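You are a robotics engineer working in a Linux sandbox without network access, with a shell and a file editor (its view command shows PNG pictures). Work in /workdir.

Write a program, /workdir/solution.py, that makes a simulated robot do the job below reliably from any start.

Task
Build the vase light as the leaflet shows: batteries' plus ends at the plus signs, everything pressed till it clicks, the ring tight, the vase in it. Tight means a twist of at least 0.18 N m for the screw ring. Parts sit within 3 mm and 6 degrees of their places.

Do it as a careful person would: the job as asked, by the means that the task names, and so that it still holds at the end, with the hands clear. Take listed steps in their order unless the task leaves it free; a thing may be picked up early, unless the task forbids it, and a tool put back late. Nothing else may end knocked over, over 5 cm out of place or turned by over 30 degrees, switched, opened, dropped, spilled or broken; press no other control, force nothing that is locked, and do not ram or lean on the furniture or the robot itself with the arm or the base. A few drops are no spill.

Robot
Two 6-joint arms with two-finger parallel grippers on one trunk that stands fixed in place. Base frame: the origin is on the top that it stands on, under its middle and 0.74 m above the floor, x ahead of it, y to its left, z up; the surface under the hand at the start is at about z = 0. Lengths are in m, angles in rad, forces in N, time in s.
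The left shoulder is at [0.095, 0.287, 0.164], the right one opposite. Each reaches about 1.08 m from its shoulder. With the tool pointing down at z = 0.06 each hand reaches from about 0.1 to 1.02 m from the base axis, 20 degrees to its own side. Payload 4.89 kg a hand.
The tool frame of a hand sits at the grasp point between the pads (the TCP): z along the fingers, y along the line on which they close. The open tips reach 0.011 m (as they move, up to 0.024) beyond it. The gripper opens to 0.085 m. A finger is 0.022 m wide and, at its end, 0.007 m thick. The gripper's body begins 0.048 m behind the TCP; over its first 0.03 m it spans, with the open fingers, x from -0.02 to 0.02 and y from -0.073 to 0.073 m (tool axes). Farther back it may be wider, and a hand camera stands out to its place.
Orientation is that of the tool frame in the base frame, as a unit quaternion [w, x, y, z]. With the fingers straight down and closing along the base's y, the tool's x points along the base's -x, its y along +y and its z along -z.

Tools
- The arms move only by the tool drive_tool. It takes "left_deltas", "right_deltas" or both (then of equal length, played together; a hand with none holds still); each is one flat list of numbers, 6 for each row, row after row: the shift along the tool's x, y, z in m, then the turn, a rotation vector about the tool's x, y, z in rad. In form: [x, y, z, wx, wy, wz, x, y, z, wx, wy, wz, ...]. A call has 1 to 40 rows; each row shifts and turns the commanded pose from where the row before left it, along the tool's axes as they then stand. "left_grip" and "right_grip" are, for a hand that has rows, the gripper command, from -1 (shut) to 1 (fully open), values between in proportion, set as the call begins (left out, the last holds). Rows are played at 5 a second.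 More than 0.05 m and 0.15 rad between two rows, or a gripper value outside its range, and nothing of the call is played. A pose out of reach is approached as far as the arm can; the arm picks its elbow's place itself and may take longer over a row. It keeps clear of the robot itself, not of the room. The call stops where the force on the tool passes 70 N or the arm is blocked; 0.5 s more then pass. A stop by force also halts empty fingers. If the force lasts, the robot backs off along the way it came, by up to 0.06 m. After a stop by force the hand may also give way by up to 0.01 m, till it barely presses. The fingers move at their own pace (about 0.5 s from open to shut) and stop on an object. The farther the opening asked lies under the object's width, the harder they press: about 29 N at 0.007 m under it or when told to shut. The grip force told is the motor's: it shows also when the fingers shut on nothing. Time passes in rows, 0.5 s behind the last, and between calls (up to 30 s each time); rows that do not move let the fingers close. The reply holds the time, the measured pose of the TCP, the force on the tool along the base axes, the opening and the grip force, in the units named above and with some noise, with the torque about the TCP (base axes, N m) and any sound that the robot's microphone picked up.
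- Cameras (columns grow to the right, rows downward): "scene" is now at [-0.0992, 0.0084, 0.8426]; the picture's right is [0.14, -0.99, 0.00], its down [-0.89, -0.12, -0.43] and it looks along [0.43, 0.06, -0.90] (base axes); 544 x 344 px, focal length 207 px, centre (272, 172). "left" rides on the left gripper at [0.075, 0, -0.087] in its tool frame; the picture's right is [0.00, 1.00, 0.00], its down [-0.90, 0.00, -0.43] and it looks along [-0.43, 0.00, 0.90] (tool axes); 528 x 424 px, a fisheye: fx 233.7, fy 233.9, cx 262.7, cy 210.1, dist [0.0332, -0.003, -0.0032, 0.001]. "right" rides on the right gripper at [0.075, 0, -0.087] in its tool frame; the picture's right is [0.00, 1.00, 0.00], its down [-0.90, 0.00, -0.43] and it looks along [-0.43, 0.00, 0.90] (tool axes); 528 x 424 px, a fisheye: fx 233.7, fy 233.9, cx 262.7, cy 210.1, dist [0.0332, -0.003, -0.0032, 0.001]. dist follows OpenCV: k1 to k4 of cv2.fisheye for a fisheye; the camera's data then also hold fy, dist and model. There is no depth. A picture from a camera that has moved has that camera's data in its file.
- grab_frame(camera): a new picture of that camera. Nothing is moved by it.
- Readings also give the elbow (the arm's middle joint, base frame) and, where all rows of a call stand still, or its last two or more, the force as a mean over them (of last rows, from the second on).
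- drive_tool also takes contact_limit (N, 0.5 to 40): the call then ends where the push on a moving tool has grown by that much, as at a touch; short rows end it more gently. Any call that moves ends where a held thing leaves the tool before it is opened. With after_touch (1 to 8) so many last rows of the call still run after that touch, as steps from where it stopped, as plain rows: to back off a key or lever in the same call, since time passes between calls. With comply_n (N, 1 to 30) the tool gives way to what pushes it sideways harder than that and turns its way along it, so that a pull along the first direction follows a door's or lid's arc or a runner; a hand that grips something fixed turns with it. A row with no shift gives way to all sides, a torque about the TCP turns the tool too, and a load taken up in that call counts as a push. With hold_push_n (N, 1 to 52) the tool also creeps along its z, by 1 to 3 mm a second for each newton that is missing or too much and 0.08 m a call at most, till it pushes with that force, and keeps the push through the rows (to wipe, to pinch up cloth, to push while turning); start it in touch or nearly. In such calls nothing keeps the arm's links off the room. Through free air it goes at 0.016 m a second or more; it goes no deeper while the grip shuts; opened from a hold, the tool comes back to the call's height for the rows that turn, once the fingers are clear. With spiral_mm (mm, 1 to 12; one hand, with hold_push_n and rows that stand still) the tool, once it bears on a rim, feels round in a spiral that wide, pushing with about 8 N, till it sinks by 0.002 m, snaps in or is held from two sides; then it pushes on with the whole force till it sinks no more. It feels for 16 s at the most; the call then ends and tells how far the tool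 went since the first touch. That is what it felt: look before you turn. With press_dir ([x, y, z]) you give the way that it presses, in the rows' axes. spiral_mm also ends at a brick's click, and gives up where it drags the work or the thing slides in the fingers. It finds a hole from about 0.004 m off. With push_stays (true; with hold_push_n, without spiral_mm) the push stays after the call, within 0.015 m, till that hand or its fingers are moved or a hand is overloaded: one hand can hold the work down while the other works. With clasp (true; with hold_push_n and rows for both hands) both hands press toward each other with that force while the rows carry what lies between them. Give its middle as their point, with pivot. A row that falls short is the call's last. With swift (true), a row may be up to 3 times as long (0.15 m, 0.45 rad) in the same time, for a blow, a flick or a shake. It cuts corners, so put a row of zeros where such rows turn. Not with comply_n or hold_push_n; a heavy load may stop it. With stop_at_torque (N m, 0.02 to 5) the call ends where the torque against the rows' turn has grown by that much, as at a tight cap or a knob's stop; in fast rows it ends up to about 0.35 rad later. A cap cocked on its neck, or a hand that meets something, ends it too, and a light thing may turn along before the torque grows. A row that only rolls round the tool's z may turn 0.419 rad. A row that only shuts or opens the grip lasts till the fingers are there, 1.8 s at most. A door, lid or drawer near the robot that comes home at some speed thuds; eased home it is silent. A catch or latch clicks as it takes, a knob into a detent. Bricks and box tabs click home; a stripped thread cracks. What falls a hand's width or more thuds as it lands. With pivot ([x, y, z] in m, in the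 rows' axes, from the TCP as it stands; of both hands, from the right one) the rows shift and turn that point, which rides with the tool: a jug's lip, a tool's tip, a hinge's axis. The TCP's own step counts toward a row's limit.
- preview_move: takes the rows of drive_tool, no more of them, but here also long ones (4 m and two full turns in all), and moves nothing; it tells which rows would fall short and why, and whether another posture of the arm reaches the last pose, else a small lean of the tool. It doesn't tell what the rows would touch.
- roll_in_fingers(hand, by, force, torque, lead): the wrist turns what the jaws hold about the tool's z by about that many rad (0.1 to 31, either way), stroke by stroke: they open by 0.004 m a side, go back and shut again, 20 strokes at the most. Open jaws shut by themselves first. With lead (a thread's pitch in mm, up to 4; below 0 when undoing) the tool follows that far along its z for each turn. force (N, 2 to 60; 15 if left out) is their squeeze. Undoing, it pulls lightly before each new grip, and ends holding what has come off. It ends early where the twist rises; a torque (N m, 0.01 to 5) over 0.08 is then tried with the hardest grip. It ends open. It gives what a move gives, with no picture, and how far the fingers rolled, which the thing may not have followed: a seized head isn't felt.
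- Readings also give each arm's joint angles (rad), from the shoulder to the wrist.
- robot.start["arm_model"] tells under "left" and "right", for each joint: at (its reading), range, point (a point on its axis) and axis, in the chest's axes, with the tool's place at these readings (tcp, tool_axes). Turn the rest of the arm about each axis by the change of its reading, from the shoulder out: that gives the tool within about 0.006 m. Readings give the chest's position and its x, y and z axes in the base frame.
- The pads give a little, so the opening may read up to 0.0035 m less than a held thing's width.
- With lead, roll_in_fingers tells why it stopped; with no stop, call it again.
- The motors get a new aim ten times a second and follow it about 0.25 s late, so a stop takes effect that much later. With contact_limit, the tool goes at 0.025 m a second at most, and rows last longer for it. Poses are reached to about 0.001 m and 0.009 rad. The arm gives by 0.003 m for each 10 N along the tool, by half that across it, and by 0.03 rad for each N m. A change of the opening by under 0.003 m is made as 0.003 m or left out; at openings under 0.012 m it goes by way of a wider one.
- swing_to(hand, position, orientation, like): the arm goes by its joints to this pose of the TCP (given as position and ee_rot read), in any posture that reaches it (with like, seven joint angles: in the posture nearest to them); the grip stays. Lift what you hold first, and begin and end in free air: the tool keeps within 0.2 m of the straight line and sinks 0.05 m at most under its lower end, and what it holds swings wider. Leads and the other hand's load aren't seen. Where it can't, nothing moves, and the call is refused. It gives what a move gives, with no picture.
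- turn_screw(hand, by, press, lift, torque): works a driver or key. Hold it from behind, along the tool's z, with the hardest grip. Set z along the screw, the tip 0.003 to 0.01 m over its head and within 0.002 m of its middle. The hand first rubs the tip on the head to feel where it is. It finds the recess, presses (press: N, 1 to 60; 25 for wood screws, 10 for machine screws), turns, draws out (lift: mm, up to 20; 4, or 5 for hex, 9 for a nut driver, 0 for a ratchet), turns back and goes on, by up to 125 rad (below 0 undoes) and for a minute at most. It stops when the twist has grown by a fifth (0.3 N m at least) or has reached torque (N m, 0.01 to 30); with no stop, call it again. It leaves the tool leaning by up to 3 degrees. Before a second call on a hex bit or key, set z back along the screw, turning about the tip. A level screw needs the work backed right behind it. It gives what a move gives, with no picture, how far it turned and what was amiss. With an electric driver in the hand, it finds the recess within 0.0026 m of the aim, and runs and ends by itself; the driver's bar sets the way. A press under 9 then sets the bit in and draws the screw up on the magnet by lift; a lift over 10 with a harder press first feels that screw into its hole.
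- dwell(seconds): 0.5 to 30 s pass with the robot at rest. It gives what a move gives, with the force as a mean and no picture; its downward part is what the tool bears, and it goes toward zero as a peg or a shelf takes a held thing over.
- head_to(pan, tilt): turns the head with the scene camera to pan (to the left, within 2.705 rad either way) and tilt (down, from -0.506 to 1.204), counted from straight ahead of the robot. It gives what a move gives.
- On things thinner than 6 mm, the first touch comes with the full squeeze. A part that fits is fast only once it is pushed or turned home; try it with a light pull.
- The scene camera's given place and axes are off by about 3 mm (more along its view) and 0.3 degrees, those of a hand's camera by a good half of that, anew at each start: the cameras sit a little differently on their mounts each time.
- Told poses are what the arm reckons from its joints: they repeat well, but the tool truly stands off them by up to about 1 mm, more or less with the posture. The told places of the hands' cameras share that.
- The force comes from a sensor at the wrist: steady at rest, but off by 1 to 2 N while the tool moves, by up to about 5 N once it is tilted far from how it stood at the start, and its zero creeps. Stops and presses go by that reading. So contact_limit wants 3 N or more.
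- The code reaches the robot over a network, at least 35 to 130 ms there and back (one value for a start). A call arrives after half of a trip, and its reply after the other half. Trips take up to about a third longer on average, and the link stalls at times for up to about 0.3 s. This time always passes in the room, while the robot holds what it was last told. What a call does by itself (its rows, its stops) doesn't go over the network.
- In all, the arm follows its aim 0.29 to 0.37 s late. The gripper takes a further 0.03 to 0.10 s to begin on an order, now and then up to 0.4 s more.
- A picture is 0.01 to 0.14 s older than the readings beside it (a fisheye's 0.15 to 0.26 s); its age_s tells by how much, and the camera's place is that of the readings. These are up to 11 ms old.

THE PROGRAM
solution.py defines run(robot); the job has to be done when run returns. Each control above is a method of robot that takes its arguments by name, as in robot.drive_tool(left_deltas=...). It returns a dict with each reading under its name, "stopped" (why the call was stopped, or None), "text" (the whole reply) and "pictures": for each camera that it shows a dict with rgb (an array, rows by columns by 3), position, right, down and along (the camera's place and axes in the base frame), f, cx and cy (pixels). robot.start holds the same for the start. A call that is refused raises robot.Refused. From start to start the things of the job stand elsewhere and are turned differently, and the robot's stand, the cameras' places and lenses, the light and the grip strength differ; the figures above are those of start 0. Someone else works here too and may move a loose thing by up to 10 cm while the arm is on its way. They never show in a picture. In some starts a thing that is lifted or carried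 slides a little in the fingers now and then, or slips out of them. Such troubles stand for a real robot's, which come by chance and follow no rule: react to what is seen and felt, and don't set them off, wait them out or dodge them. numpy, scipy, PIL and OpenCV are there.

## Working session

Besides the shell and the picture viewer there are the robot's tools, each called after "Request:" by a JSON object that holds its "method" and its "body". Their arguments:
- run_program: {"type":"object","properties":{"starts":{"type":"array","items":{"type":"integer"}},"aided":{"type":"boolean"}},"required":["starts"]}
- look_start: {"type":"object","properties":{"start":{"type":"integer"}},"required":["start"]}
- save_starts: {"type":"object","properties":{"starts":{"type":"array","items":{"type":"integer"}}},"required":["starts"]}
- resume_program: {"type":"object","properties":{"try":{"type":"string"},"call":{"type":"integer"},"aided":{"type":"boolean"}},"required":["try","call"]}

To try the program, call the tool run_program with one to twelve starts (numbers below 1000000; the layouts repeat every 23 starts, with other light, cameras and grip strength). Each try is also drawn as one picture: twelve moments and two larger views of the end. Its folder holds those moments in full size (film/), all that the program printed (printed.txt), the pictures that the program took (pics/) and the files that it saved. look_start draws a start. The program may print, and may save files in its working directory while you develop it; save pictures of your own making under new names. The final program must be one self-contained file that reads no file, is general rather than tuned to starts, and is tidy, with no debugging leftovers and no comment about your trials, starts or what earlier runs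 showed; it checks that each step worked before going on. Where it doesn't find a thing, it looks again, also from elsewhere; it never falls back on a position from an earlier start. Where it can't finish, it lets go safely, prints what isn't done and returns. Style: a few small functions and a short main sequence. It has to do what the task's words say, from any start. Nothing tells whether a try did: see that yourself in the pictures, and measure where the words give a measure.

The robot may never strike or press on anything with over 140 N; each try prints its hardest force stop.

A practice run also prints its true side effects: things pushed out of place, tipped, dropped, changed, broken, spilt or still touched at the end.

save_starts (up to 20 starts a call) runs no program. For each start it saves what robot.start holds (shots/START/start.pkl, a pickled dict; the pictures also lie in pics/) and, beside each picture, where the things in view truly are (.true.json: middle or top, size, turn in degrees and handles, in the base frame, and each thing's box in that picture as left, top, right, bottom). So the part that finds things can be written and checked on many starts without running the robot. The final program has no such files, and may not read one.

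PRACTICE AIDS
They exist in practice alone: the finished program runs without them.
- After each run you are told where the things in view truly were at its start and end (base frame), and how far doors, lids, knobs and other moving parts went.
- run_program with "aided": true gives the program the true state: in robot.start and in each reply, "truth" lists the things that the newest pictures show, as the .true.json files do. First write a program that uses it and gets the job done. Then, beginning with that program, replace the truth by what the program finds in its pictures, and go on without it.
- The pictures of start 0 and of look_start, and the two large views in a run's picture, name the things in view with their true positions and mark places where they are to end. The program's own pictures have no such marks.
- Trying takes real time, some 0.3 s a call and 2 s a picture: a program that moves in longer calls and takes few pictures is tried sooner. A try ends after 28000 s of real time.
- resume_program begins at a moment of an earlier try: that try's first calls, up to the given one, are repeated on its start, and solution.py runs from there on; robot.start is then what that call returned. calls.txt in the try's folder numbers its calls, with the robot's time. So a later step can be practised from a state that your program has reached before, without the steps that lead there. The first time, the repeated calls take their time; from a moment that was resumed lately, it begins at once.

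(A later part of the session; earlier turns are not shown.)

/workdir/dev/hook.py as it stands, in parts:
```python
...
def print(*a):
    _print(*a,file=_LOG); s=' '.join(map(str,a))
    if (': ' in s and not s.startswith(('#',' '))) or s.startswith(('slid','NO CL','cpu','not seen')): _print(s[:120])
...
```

Request:
{"method": "run_program", "body": {"starts": [324,325,326,327,328,329,330,331,332,333,334,335]}}

```text
start 324: the program ran to its end; ended at 477 s after 242 calls; force stops 0; side effects: none; picture: runs/042_start324/film.png
truly, at the start (base frame, m): walnut plinth middle [0.179, -0.071, 0.021], turned -161.0 degrees; diffuser cap middle [0.162, -0.364, 0.008], turned 15.0 degrees; orange bud vase middle [0.355, -0.116, 0.058], turned -180.0 degrees; battery middle [0.214, 0.216, 0.015], turned -82.0 degrees; battery middle [0.22, 0.172, 0.015], turned -82.0 degrees; battery cover middle [0.326, 0.136, 0.01], turned 167.0 degrees; lamp puck middle [0.33, -0.3, 0.012], turned -126.0 degrees; screw ring middle [0.314, -0.369, 0.016], turned -177.0 degrees; leaflet middle [0.559, -0.285, 0.133], turned -78.0 degrees
truly, at the end (base frame, m): walnut plinth middle [0.178, -0.071, 0.021], turned -162.0 degrees; diffuser cap middle [0.123, -0.101, 0.049], turned 3.0 degrees; orange bud vase middle [0.122, -0.101, 0.118], turned -132.0 degrees; battery cover middle [0.231, -0.066, 0.037], turned -161.0 degrees; screw ring middle [0.123, -0.101, 0.052], turned 100.0 degrees; dimmer knob middle [0.155, -0.04, 0.039], turned 18.0 degrees; cell holder middle [0.217, 0.195, 0.006], turned -82.0 degrees
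The ring bears a twist of 0.42 N m.
The vase light is built.

start 325: the program ran to its end; ended at 389 s after 225 calls; force stops 0; side effects: none; picture: runs/042_start325/film.png
truly, at the start (base frame, m): walnut plinth middle [0.5, 0.378, 0.021], turned 144.0 degrees; diffuser cap middle [0.405, 0.142, 0.008], turned 142.0 degrees; orange bud vase middle [0.213, 0.16, 0.058], turned 147.0 degrees; battery middle [0.581, 0.548, 0.015], turned -116.0 degrees; battery middle [0.562, 0.508, 0.015], turned -116.0 degrees; battery cover middle [0.32, 0.469, 0.01], turned 126.0 degrees; lamp puck middle [0.313, 0.256, 0.012], turned 126.0 degrees; screw ring middle [0.116, 0.076, 0.016], turned 75.0 degrees; dimmer knob middle [0.404, 0.559, 0.009], turned -18.0 degrees; leaflet middle [0.484, -0.04, 0.133], turned -146.0 degrees; cell holder middle [0.572, 0.529, 0.006], turned -116.0 degrees
truly, at the end (base frame, m): walnut plinth middle [0.499, 0.379, 0.021], turned 144.0 degrees; diffuser cap middle [0.441, 0.406, 0.05], turned -179.0 degrees; orange bud vase middle [0.442, 0.405, 0.118], turned -160.0 degrees; battery cover middle [0.534, 0.338, 0.037], turned 144.0 degrees; screw ring middle [0.441, 0.405, 0.052], turned -30.0 degrees; dimmer knob middle [0.51, 0.415, 0.039], turned -26.0 degrees; cell holder middle [0.572, 0.529, 0.006], turned -116.0 degrees; leaflet middle [0.484, -0.04, 0.133], turned -146.0 degrees; corner post middle [-0.057, -0.106, 0.054], turned -135.0 degrees; corner post middle [-0.092, -0.141, 0.054], turned -135.0 degrees
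The ring bears a twist of 0.35 N m.
The vase light is built.

start 326: the program ran to its end; ended at 412 s after 223 calls; force stops 0; side effects: none; picture: runs/042_start326/film.png
truly, at the start (base frame, m): walnut plinth middle [0.248, -0.095, 0.021], turned -21.0 degrees; diffuser cap middle [0.414, -0.172, 0.008], turned 26.0 degrees; orange bud vase middle [0.393, -0.352, 0.058], turned 9.0 degrees; battery middle [0.217, 0.249, 0.015], turned -97.0 degrees; battery middle [0.212, 0.205, 0.015], turned -97.0 degrees; battery cover middle [0.2, 0.428, 0.01], turned -87.0 degrees; lamp puck middle [0.211, 0.053, 0.012], turned -147.0 degrees; screw ring middle [0.05, -0.129, 0.016], turned -169.0 degrees; dimmer knob middle [0.325, 0.402, 0.009], turned -62.0 degrees; leaflet middle [0.634, -0.122, 0.133], turned -99.0 degrees
truly, at the end (base frame, m): walnut plinth middle [0.247, -0.096, 0.021], turned -20.0 degrees; diffuser cap middle [0.309, -0.106, 0.05], turned 35.0 degrees; orange bud vase middle [0.309, -0.106, 0.118], turned 94.0 degrees; battery cover middle [0.202, -0.067, 0.037], turned -21.0 degrees; lamp puck middle [0.309, -0.107, 0.041], turned -138.0 degrees; screw ring middle [0.309, -0.107, 0.052], turned -94.0 degrees; dimmer knob middle [0.245, -0.134, 0.039], turned 159.0 degrees; leaflet middle [0.634, -0.122, 0.133], turned -99.0 degrees
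The ring bears a twist of 0.23 N m.
The ring bears a twist of 0.36 N m.
The vase light is built.

start 327: the program ran to its end; ended at 661 s after 366 calls; force stops 0; side effects: none; picture: runs/042_start327/film.png
truly, at the start (base frame, m): walnut plinth middle [0.325, 0.311, 0.021], turned -51.0 degrees; diffuser cap middle [0.316, 0.124, 0.008], turned 101.0 degrees; orange bud vase middle [0.207, -0.108, 0.058], turned 54.0 degrees; battery middle [0.429, 0.559, 0.015], turned -110.0 degrees; battery middle [0.414, 0.517, 0.015], turned -110.0 degrees; battery cover middle [0.242, 0.606, 0.01], turned -4.0 degrees; lamp puck middle [0.114, 0.215, 0.012], turned 172.0 degrees; screw ring middle [0.128, 0.014, 0.016], turned -178.0 degrees; dimmer knob middle [0.277, 0.493, 0.009], turned -161.0 degrees; cell holder middle [0.422, 0.539, 0.006], turned -110.0 degrees; leaflet middle [0.612, 0.182, 0.133], turned -77.0 degrees; corner post middle [0.285, -0.265, 0.054], turned -90.0 degrees
truly, at the end (base frame, m): walnut plinth middle [0.324, 0.311, 0.021], turned -51.0 degrees; orange bud vase middle [0.373, 0.271, 0.118], turned -131.0 degrees; battery cover middle [0.301, 0.359, 0.037], turned -51.0 degrees; screw ring middle [0.373, 0.27, 0.052], turned -165.0 degrees; dimmer knob middle [0.304, 0.279, 0.039], turned 178.0 degrees; pink pane middle [0.305, -0.871, 0.053], turned -90.0 degrees; blue pane middle [0.395, -0.871, 0.053], turned -90.0 degrees; leaflet middle [0.612, 0.182, 0.133], turned -77.0 degrees; pane holder middle [0.35, -0.925, 0.015], turned -90.0 degrees; candle cup middle [0.225, -0.85, 0.013], turned -90.0 degrees; cell holder middle [0.422, 0.539, 0.006], turned -110.0 degrees; leaflet middle [0.604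, -0.89, 0.133], turned -90.0 degrees; lantern base middle [0.315, -0.71, 0.061], turned -90.0 degrees
first battery: the first battery is not in the fingers
diffuser cap: the diffuser cap is not in the fingers
The ring bears a twist of 0.40 N m.
vase: the vase is not in the fingers
vase: the vase has fallen over
vase: the vase is not in the fingers
vase: the vase has fallen over
The vase light is built.

start 328: the program ran to its end; ended at 605 s after 331 calls; force stops 0; side effects: none; picture: runs/042_start328/film.png
truly, at the start (base frame, m): walnut plinth middle [0.23, 0.377, 0.021], turned -138.0 degrees; diffuser cap middle [0.058, 0.299, 0.008], turned 121.0 degrees; orange bud vase middle [0.212, 0.018, 0.058], turned -68.0 degrees; battery middle [0.308, 0.66, 0.015], turned -75.0 degrees; battery middle [0.319, 0.617, 0.015], turned -75.0 degrees; battery cover middle [0.112, 0.628, 0.01], turned 14.0 degrees; lamp puck middle [0.244, 0.195, 0.012], turned -107.0 degrees; screw ring middle [0.086, 0.145, 0.016], turned 63.0 degrees; dimmer knob middle [0.171, 0.772, 0.009], turned -83.0 degrees; lantern roof middle [0.41, -0.27, 0.028], turned -90.0 degrees; cell holder middle [0.313, 0.64, 0.006], turned -75.0 degrees; corner post middle [0.285, -0.265, 0.054], turned -90.0 degrees; corner post middle [0.285, -0.315, 0.054], turned -90.0 degrees; corner post middle [0.285, -0.215, 0.054], turned -90.0 degrees; corner post middle [0.285, -0.165, 0.054], turned -90.0 degrees
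truly, at the end (base frame, m): walnut plinth middle [0.26, 0.363, 0.021], turned -131.0 degrees; orange bud vase middle [0.228, 0.308, 0.118], turned -64.0 degrees; battery cover middle [0.303, 0.394, 0.037], turned 49.0 degrees; screw ring middle [0.228, 0.308, 0.052], turned 132.0 degrees; dimmer knob middle [0.225, 0.377, 0.039], turned 78.0 degrees
The ring bears a twist of 0.42 N m.
The vase light is built.

start 329: the program ran to its end; ended at 618 s after 319 calls; force stops 0; side effects: none; picture: runs/042_start329/film.png
truly, at the start (base frame, m): walnut plinth middle [0.284, 0.398, 0.021], turned -58.0 degrees; diffuser cap middle [0.414, 0.176, 0.008], turned 105.0 degrees; orange bud vase middle [0.119, -0.05, 0.058], turned -54.0 degrees; battery middle [0.616, 0.537, 0.015], turned -129.0 degrees; battery middle [0.588, 0.503, 0.015], turned -129.0 degrees; battery cover middle [0.531, 0.331, 0.01], turned -31.0 degrees; lamp puck middle [0.276, 0.043, 0.012], turned 179.0 degrees; screw ring middle [0.112, 0.067, 0.016], turned -85.0 degrees; dimmer knob middle [0.41, 0.495, 0.009], turned 143.0 degrees; leaflet middle [0.506, 0.034, 0.133], turned -128.0 degrees; cell holder middle [0.603, 0.521, 0.006], turned -129.0 degrees
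truly, at the end (base frame, m): walnut plinth middle [0.283, 0.356, 0.021], turned -69.0 degrees; diffuser cap middle [0.317, 0.303, 0.05], turned 127.0 degrees; orange bud vase middle [0.317, 0.302, 0.118], turned -48.0 degrees; battery cover middle [0.276, 0.408, 0.037], turned 111.0 degrees; screw ring middle [0.317, 0.302, 0.052], turned -147.0 degrees; dimmer knob middle [0.254, 0.331, 0.039], turned -40.0 degrees; leaflet middle [0.506, 0.034, 0.133], turned -128.0 degrees
The ring bears a twist of 0.38 N m.
The vase light is built.

start 330: the program ran to its end; ended at 478 s after 258 calls; force stops 0; side effects: none; picture: runs/042_start330/film.png
truly, at the start (base frame, m): walnut plinth middle [0.192, -0.048, 0.021], turned 95.0 degrees; diffuser cap middle [0.298, -0.245, 0.008], turned -106.0 degrees; orange bud vase middle [0.3, -0.402, 0.058], turned -179.0 degrees; battery middle [0.336, 0.256, 0.015], turned -93.0 degrees; battery middle [0.334, 0.212, 0.015], turned -93.0 degrees; battery cover middle [0.221, 0.172, 0.01], turned -110.0 degrees; lamp puck middle [0.126, -0.232, 0.012], turned -93.0 degrees; screw ring middle [0.05, -0.172, 0.016], turned -112.0 degrees; dimmer knob middle [0.265, 0.34, 0.009], turned 165.0 degrees; leaflet middle [0.624, -0.115, 0.133], turned -98.0 degrees; cell holder middle [0.335, 0.235, 0.006], turned -93.0 degrees; corner post middle [0.285, -0.615, 0.054], turned -90.0 degrees
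truly, at the end (base frame, m): walnut plinth middle [0.19, -0.046, 0.021], turned 94.0 degrees; diffuser cap middle [0.174, 0.015, 0.05], turned -177.0 degrees; orange bud vase middle [0.174, 0.014, 0.118], turned -55.0 degrees; battery cover middle [0.182, -0.099, 0.037], turned -86.0 degrees; screw ring middle [0.174, 0.015, 0.052], turned 120.0 degrees; dimmer knob middle [0.225, -0.032, 0.039], turned -176.0 degrees; cell holder middle [0.335, 0.235, 0.006], turned -93.0 degrees
first battery: the first battery is not in the fingers
second battery: the second battery is not in the fingers
The ring bears a twist of 0.39 N m.
dimmer knob: it is not home
The vase light is built.

start 331: the program ran to its end; ended at 469 s after 245 calls; force stops 0; side effects: none; picture: runs/042_start331/film.png
truly, at the start (base frame, m): walnut plinth middle [0.36, 0.372, 0.021], turned 112.0 degrees; diffuser cap middle [0.263, 0.148, 0.008], turned -89.0 degrees; orange bud vase middle [0.107, 0.117, 0.058], turned 28.0 degrees; battery middle [0.562, 0.536, 0.015], turned -112.0 degrees; battery middle [0.546, 0.496, 0.015], turned -112.0 degrees; battery cover middle [0.291, 0.622, 0.01], turned -86.0 degrees; lamp puck middle [0.135, 0.264, 0.012], turned -41.0 degrees; screw ring middle [0.026, 0.252, 0.016], turned 161.0 degrees; dimmer knob middle [0.494, 0.424, 0.009], turned -66.0 degrees; leaflet middle [0.503, -0.033, 0.133], turned -140.0 degrees; cell holder middle [0.554, 0.517, 0.006], turned -112.0 degrees
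truly, at the end (base frame, m): walnut plinth middle [0.36, 0.373, 0.021], turned 112.0 degrees; orange bud vase middle [0.325, 0.425, 0.118], turned 95.0 degrees; battery cover middle [0.369, 0.32, 0.037], turned 112.0 degrees; screw ring middle [0.326, 0.426, 0.052], turned 87.0 degrees; dimmer knob middle [0.389, 0.398, 0.039], turned -127.0 degrees; leaflet middle [0.503, -0.033, 0.133], turned -140.0 degrees; cell holder middle [0.554, 0.517, 0.006], turned -112.0 degrees
The ring bears a twist of 0.27 N m.
The vase light is built.

start 332: the program ran to its end; ended at 500 s after 255 calls; force stops 0; side effects: none; picture: runs/042_start332/film.png
truly, at the start (base frame, m): walnut plinth middle [0.397, 0.303, 0.021], turned 16.0 degrees; diffuser cap middle [0.194, 0.365, 0.008], turned -25.0 degrees; orange bud vase middle [0.282, 0.136, 0.058], turned -24.0 degrees; battery middle [0.618, 0.395, 0.015], turned -144.0 degrees; battery middle [0.582, 0.37, 0.015], turned -144.0 degrees; battery cover middle [0.612, 0.56, 0.01], turned 152.0 degrees; lamp puck middle [0.032, 0.125, 0.012], turned 8.0 degrees; screw ring middle [0.089, 0.273, 0.016], turned -88.0 degrees; dimmer knob middle [0.301, 0.503, 0.009], turned -23.0 degrees; leaflet middle [0.525, -0.01, 0.133], turned -132.0 degrees; cell holder middle [0.601, 0.383, 0.006], turned -144.0 degrees
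truly, at the end (base frame, m): walnut plinth middle [0.395, 0.304, 0.021], turned 14.0 degrees; orange bud vase middle [0.453, 0.33, 0.118], turned 66.0 degrees; battery cover middle [0.342, 0.304, 0.037], turned 14.0 degrees; screw ring middle [0.453, 0.331, 0.052], turned -25.0 degrees; dimmer knob middle [0.416, 0.272, 0.039], turned -129.0 degrees; leaflet middle [0.525, -0.01, 0.133], turned -132.0 degrees; cell holder middle [0.601, 0.383, 0.006], turned -144.0 degrees
The ring bears a twist of 0.38 N m.
The vase light is built.

start 333: the program ran to its end; ended at 415 s after 232 calls; force stops 0; side effects: none; picture: runs/042_start333/film.png
truly, at the start (base frame, m): walnut plinth middle [0.183, -0.095, 0.021], turned 29.0 degrees; diffuser cap middle [0.353, -0.071, 0.008], turned 121.0 degrees; orange bud vase middle [0.356, -0.31, 0.058], turned 142.0 degrees; battery middle [0.357, 0.225, 0.015], turned -86.0 degrees; battery middle [0.36, 0.181, 0.015], turned -86.0 degrees; battery cover middle [0.196, 0.269, 0.01], turned -11.0 degrees; lamp puck middle [0.413, -0.187, 0.012], turned -125.0 degrees; screw ring middle [0.245, -0.477, 0.016], turned -128.0 degrees; dimmer knob middle [0.461, 0.063, 0.009], turned -80.0 degrees; leaflet middle [0.605, -0.226, 0.133], turned -91.0 degrees; cell holder middle [0.358, 0.204, 0.006], turned -86.0 degrees
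truly, at the end (base frame, m): walnut plinth middle [0.182, -0.094, 0.021], turned 29.0 degrees; orange bud vase middle [0.23, -0.053, 0.118], turned -175.0 degrees; battery cover middle [0.131, -0.108, 0.037], turned -151.0 degrees; screw ring middle [0.231, -0.054, 0.052], turned 72.0 degrees; dimmer knob middle [0.21, -0.12, 0.039], turned -111.0 degrees; dome nut middle [0.208, -0.825, 0.009], turned -90.0 degrees; dome nut middle [0.208, -0.77, 0.009], turned -90.0 degrees; corner post middle [0.285, -0.815, 0.054], turned -90.0 degrees; corner post middle [0.285, -0.765, 0.054], turned -90.0 degrees; dome nut middle [0.208, -0.715, 0.009], turned -90.0 degrees; cell holder middle [0.358, 0.204, 0.006], turned -86.0 degrees; corner post middle [0.285, -0.715, 0.054], turned -90.0 degrees; dome nut middle [0.208, -0.66, 0.009], turned -90.0 degrees
The ring bears a twist of 0.42 N m.
The vase light is built.

start 334: the program ran to its end; ended at 499 s after 291 calls; force stops 0; side effects: none; picture: runs/042_start334/film.png
truly, at the start (base frame, m): walnut plinth middle [0.23, -0.274, 0.021], turned -4.0 degrees; diffuser cap middle [0.287, -0.483, 0.008], turned 149.0 degrees; orange bud vase middle [0.411, -0.393, 0.058], turned 126.0 degrees; battery middle [0.069, 0.192, 0.015], turned -37.0 degrees; battery middle [0.104, 0.165, 0.015], turned -37.0 degrees; battery cover middle [0.163, -0.047, 0.01], turned -120.0 degrees; lamp puck middle [0.452, -0.241, 0.012], turned 20.0 degrees; screw ring middle [0.441, -0.484, 0.016], turned 127.0 degrees; leaflet middle [0.538, -0.012, 0.133], turned -38.0 degrees; dome nut middle [0.543, -0.603, 0.009], turned -45.0 degrees; dome nut middle [0.582, -0.641, 0.009], turned -45.0 degrees
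truly, at the end (base frame, m): walnut plinth middle [0.23, -0.262, 0.021], turned -16.0 degrees; diffuser cap middle [0.293, -0.267, 0.05], turned 177.0 degrees; orange bud vase middle [0.293, -0.268, 0.118], turned 111.0 degrees; battery cover middle [0.184, -0.237, 0.037], turned 164.0 degrees; screw ring middle [0.293, -0.268, 0.052], turned -166.0 degrees; dimmer knob middle [0.232, -0.3, 0.039], turned 152.0 degrees; leaflet middle [0.538, -0.012, 0.133], turned -38.0 degrees; cell holder middle [0.085, 0.179, 0.006], turned -37.0 degrees
The ring bears a twist of 0.06 N m.
The ring bears a twist of 0.35 N m.
The vase light is built.

start 335: the program ran to its end; ended at 367 s after 207 calls; force stops 0; side effects: none; picture: runs/042_start335/film.png
truly, at the start (base frame, m): walnut plinth middle [0.355, 0.337, 0.021], turned -117.0 degrees; diffuser cap middle [0.16, 0.228, 0.008], turned -71.0 degrees; orange bud vase middle [0.242, 0.04, 0.058], turned 70.0 degrees; battery middle [0.609, 0.427, 0.015], turned -145.0 degrees; battery middle [0.573, 0.402, 0.015], turned -145.0 degrees; battery cover middle [0.347, 0.581, 0.01], turned -54.0 degrees; lamp puck middle [0.21, 0.262, 0.012], turned 140.0 degrees; screw ring middle [0.073, 0.169, 0.016], turned -25.0 degrees; dimmer knob middle [0.585, 0.555, 0.009], turned -80.0 degrees; leaflet middle [0.522, 0.027, 0.133], turned -121.0 degrees; cell holder middle [0.592, 0.415, 0.006], turned -145.0 degrees
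truly, at the end (base frame, m): walnut plinth middle [0.355, 0.337, 0.021], turned -117.0 degrees; diffuser cap middle [0.337, 0.277, 0.05], turned -83.0 degrees; orange bud vase middle [0.338, 0.277, 0.118], turned 43.0 degrees; battery cover middle [0.389, 0.378, 0.037], turned -117.0 degrees; screw ring middle [0.338, 0.277, 0.052], turned 133.0 degrees; dimmer knob middle [0.317, 0.343, 0.039], turned -155.0 degrees; leaflet middle [0.522, 0.027, 0.133], turned -121.0 degrees; cell holder middle [0.592, 0.415, 0.006], turned -145.0 degrees
first battery: it is not home
The ring bears a twist of 0.42 N m.
The vase light is built.
```

View /workdir/runs/042_start335/film.png

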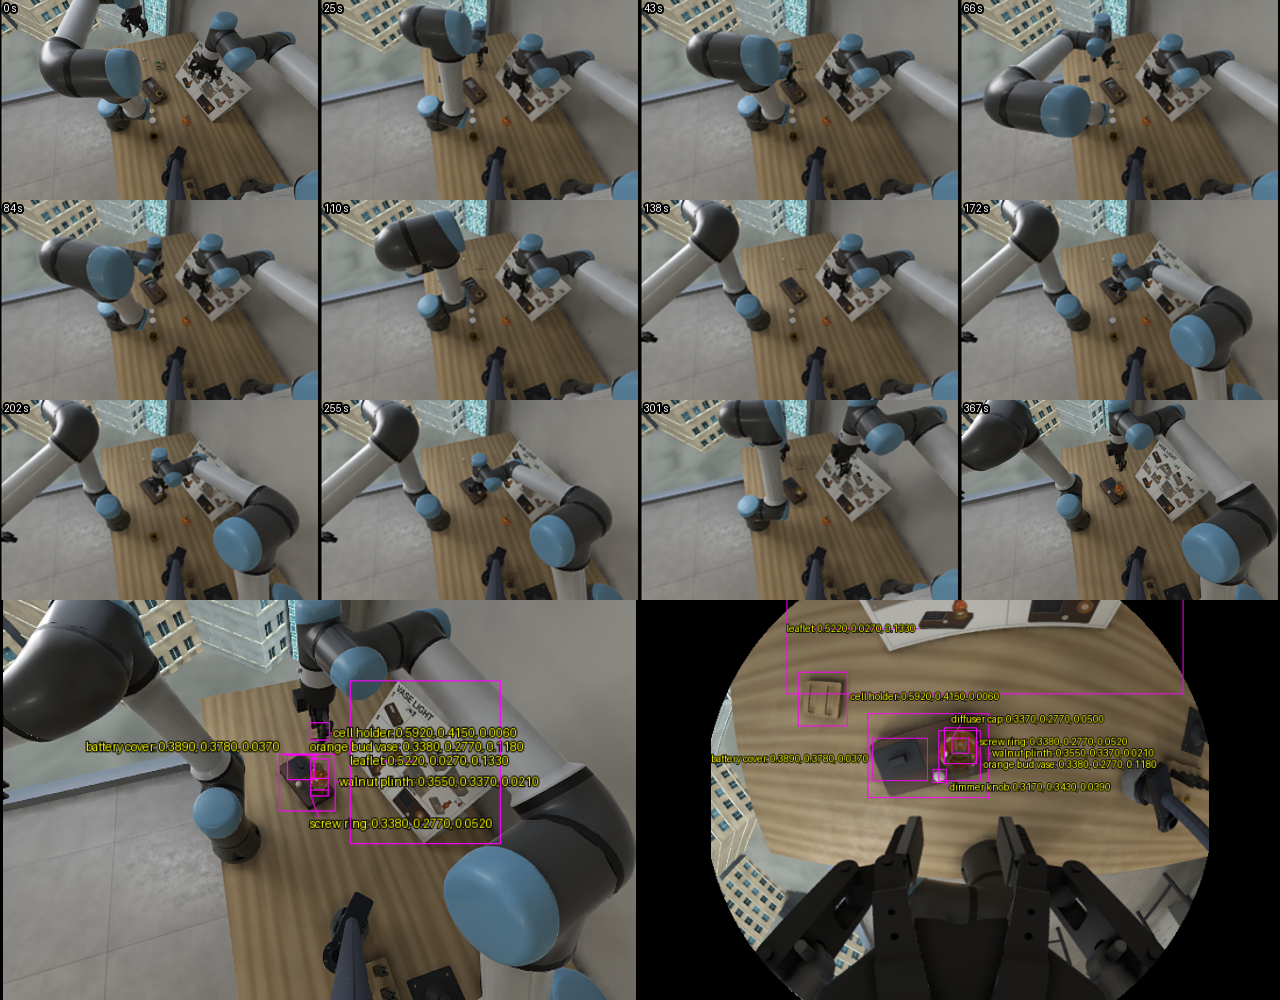

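```bash
cd /workdir; ls runs/042_start335 runs/042_start335/film; head -c 1500 runs/042_start335/calls.txt; echo; cat runs/042_start335/printed.txt; ls start0 start0/pics
```

```text
runs/042_start335:
calls.txt
film
film.png
pics
printed.txt
solution.py

runs/042_start335/film:
00_0s.png
01_25s.png
02_43s.png
03_66s.png
04_84s.png
05_110s.png
06_138s.png
07_172s.png
08_202s.png
09_255s.png
10_301s.png
11_367s.png
1 1.9 s drive_tool
2 3.6 s drive_tool
3 3.7 s grab_frame
4 6.1 s drive_tool
5 6.2 s grab_frame
6 10.2 s drive_tool
7 12.4 s drive_tool
8 12.4 s grab_frame
9 15.0 s drive_tool
10 19.4 s drive_tool
11 19.5 s grab_frame
12 21.5 s drive_tool
13 21.6 s grab_frame
14 23.4 s drive_tool
15 24.7 s drive_tool
16 27.9 s drive_tool
17 29.1 s drive_tool
18 31.0 s drive_tool
19 33.0 s drive_tool
20 33.1 s grab_frame
21 35.1 s drive_tool
22 35.1 s grab_frame
23 37.0 s drive_tool
24 38.3 s drive_tool
25 42.6 s drive_tool
26 45.2 s drive_tool
27 45.2 s grab_frame
28 46.6 s drive_tool
29 48.6 s drive_tool
30 49.9 s drive_tool
31 51.3 s drive_tool
32 51.4 s grab_frame
33 53.5 s drive_tool
34 53.6 s grab_frame
35 55.4 s drive_tool
36 56.7 s drive_tool
37 58.1 s drive_tool
38 59.4 s drive_tool
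39 64.2 s drive_tool
40 66.1 s drive_tool
41 68.6 s drive_tool
42 68.6 s grab_frame
43 70.7 s drive_tool
44 70.8 s grab_frame
45 72.5 s drive_tool
46 73.9 s drive_tool
47 77.0 s drive_tool
48 78.2 s drive_tool
49 80.1 s drive_tool
50 82.3 s drive_tool
51 82.4 s grab_frame
52 84.4 s drive_tool
53 84.5 s grab_frame
54 86.3 s drive_tool
55 87.6 s drive_tool
56 91.9 s drive_tool
57 95.3 s drive_tool
58 96.4 s drive_tool
59 98.4 s drive_tool
60 99.8 s drive_tool
61 102.0 s drive_tool
62 102.1 s grab_frame
63 104.0 s drive_tool
64 104.1 s grab_frame
65 105.8 s drive_tool
66 107.2 s drive_tool
67 110.3 s drive_tool
68 111.5 s drive_tool
69 113.5 s drive_tool
70 116.5 s drive_tool
71 116.5 s grab_frame
72 118.5 s d
first battery: it is not home
The ring bears a twist of 0.42 N m.
The vase light is built.
start0:
pics

start0/pics:
000_left.json
000_left.png
000_right.json
000_right.png
000_scene.json
000_scene.png
```

```bash
cd /workdir; ls dev; ls /tmp/*.png | head -50; ls runs | head -30; ls runs/001*/ | head -30
```

```text
aided.py
allfake.sh
base0.py
base1.py
bh.pkl
bh.py
bh2.pkl
bh2.py
bh3.pkl
bh3.py
build.sh
cal.py
chk1.py
chk2.py
cols.py
cr.py
data.py
dims.py
drop.py
ev.py
evf.py
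evg.py
evh.py
evl.py
evl2.py
evl3.py
evn.py
evp.py
evs.py
evw.py
fake.py
fake2.py
fake3.py
fake4.py
fdat.py
feas.py
fev.py
fev2.py
fit1.pkl
fit1.py
fit2.py
fm_both.pkl
fm_hull.pkl
fsc.py
fsd.py
g239.py
g247.py
geo.py
hook.py
index.pkl
index.py
kin.py
land.py
layouts.py
lg.sh
lib.py
loads.pkl
loads2.pkl
mounts.pkl
mounts.py
nb.py
own.py
pads.py
perch.py
pp.py
probe.sh
probe_head.py
pv.py
resume.py
sheet.py
show.py
shown.py
sub.py
sum.sh
t.py
turn.py
vs.py
vs2.py
/tmp/a.png
/tmp/b.png
002_start1
004_start0
005_start0
007_start0
008_start0
009_start0
010_start0
011_start0
012_start3
012_start5
012_start8
013_start5
014_start3
015_start0
016_start1
016_start12
016_start3
016_start4
016_start5
016_start6
017_start4
018_start4
019_start101
019_start104
019_start121
019_start126
019_start143
019_start155
019_start165
019_start205ls: cannot access 'runs/001*/': No such file or directory
```

```bash
cd /workdir; ls runs/002_start1 runs/002_start1/pics runs/004_start0/pics runs/005_start0/pics | head -80; ls pics | head
```

```text
runs/002_start1:
pics

runs/002_start1/pics:
000_left.json
000_left.png
000_right.json
000_right.png
000_scene.json
000_scene.png

runs/004_start0/pics:
000_left.json
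000_left.png
000_right.json
000_right.png
000_scene.json
000_scene.png
003_right.json
003_right.png
006_right.json
006_right.png
008_right.json
008_right.png
010_right.json
010_right.png
015_right.json
015_right.png
020_right.json
020_right.png
025_right.json
025_right.png
029_right.json
029_right.png
034_right.json
034_right.png
039_right.json
039_right.png
042_right.json
042_right.png
046_left.json
046_left.png
050_left.json
050_left.png
051_scene.json
051_scene.png

runs/005_start0/pics:
000_left.json
000_left.png
000_right.json
000_right.png
000_scene.json
000_scene.png
005_right.json
005_right.png
007_right.json
007_right.png
010_right.json
010_right.png
012_right.json
012_right.png
014_right.json
014_right.png
017_right.json
017_right.png
019_right.json
019_right.png
022_right.json
022_right.png
024_right.json
024_right.png
027_right.json
027_right.png
033_right.json
033_right.png
039_right.json
039_right.png
046_left.json
046_left.png
a.png
b.png
sheet0.png
sheet1.png
```

View /workdir/pics/a.png

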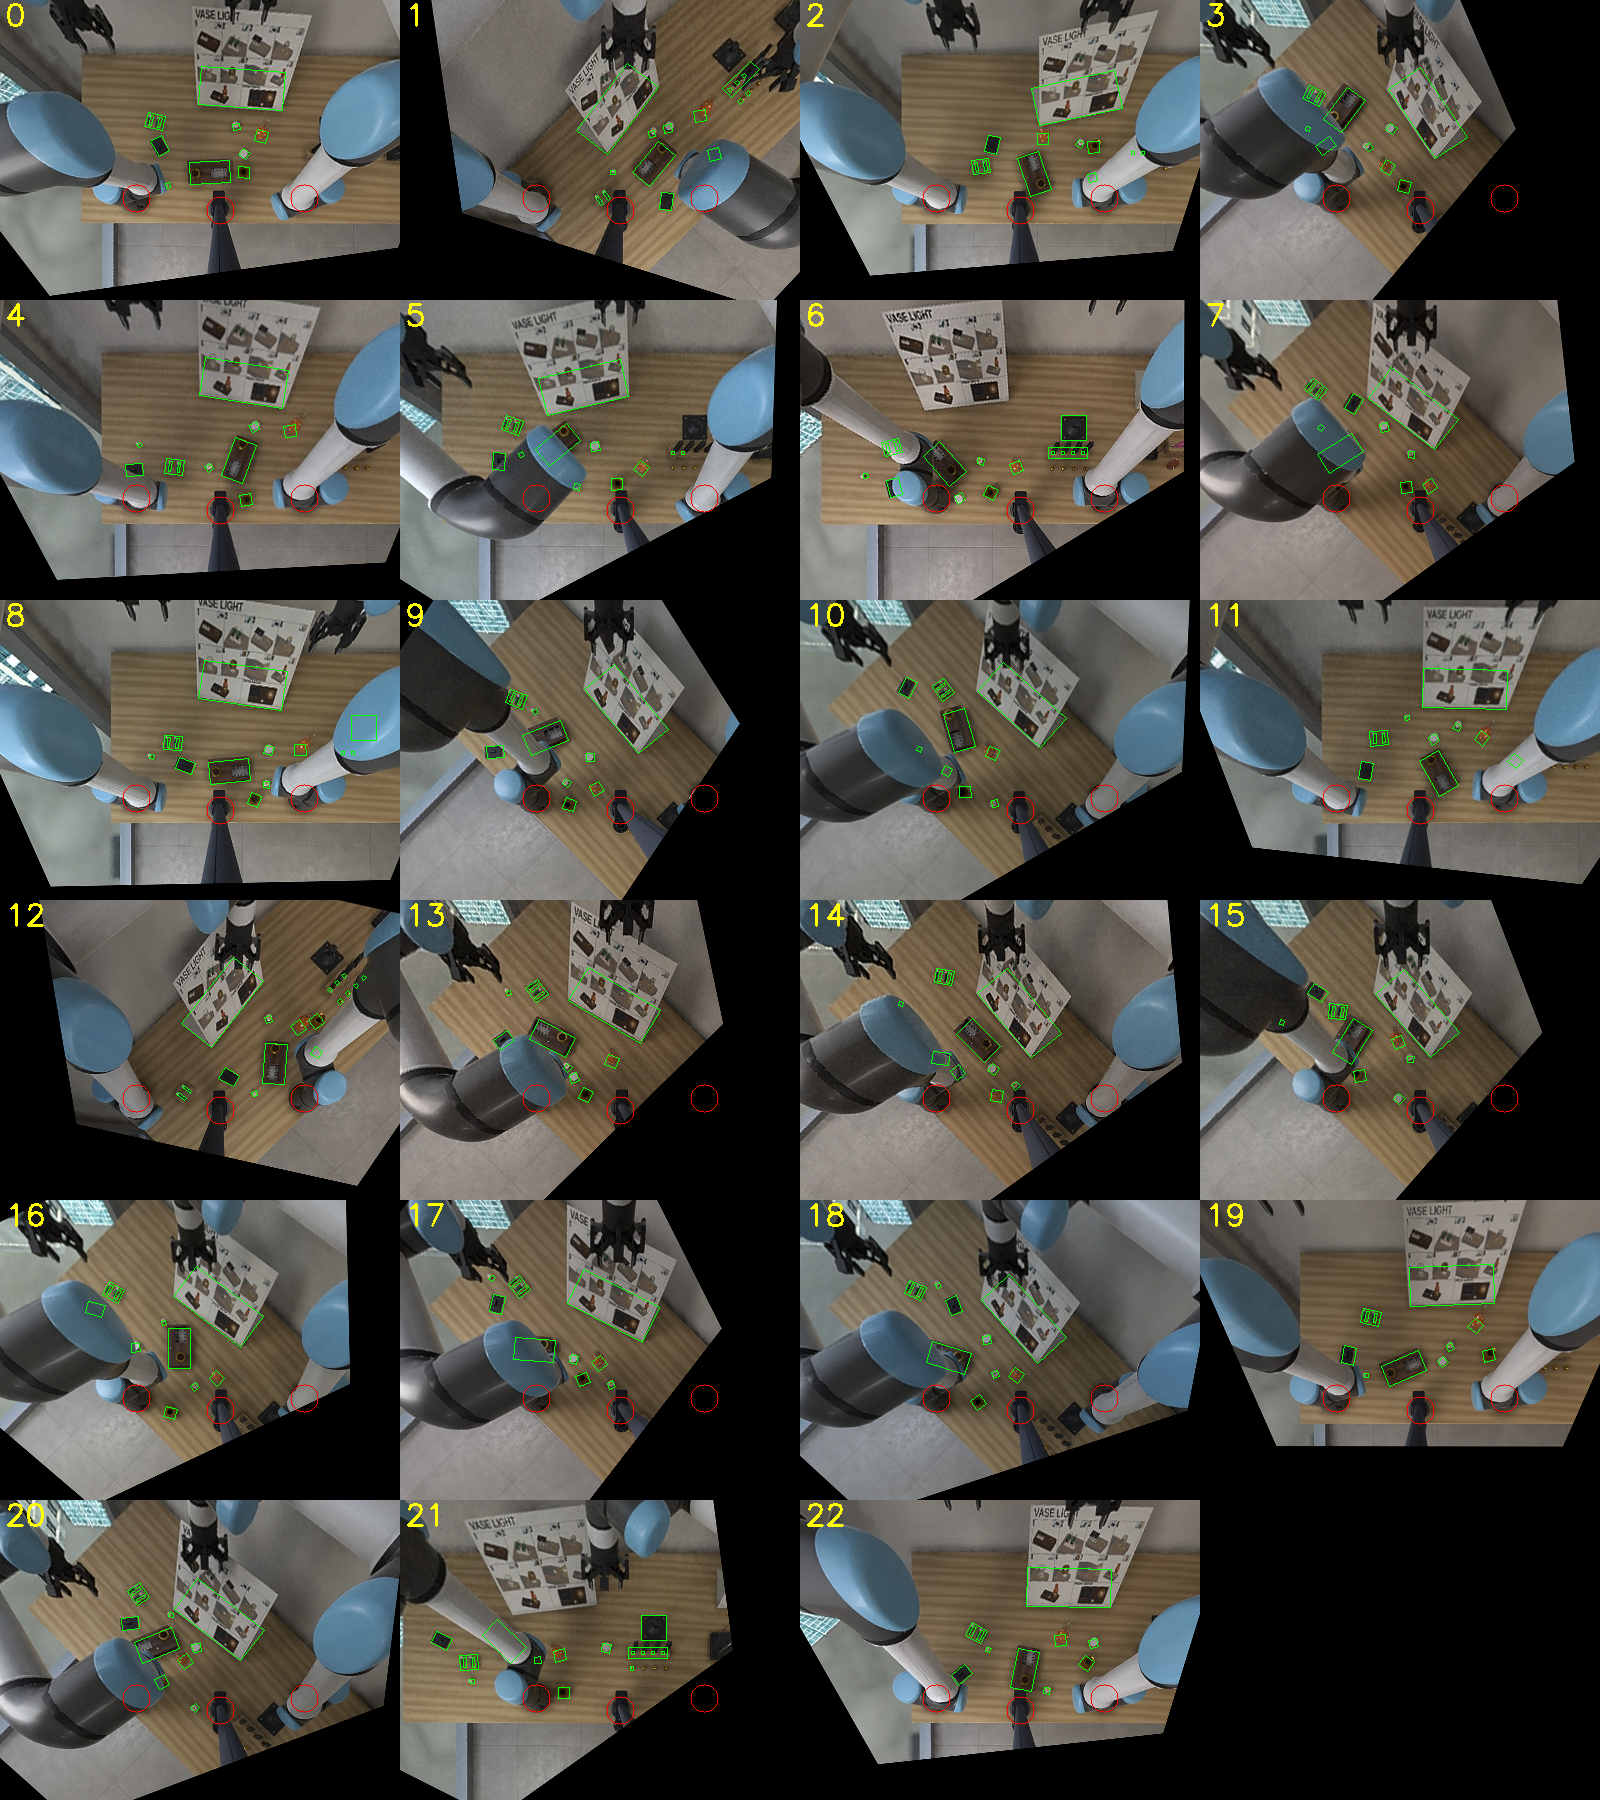

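```bash
cd /workdir; python3 - <<'E'
from PIL import Image
import glob
fs=sorted(glob.glob('runs/004_start0/pics/*_right.png'))[1:]
W=Image.new('RGB',(528*4,424*3))
for i,f in enumerate(fs[:12]): W.paste(Image.open(f),(528*(i%4),424*(i//4)))
W.resize((1584,954)).save('/tmp/a.png'); print(fs)
E
```

```text
['runs/004_start0/pics/003_right.png', 'runs/004_start0/pics/006_right.png', 'runs/004_start0/pics/008_right.png', 'runs/004_start0/pics/010_right.png', 'runs/004_start0/pics/015_right.png', 'runs/004_start0/pics/020_right.png', 'runs/004_start0/pics/025_right.png', 'runs/004_start0/pics/029_right.png', 'runs/004_start0/pics/034_right.png', 'runs/004_start0/pics/039_right.png', 'runs/004_start0/pics/042_right.png']
```

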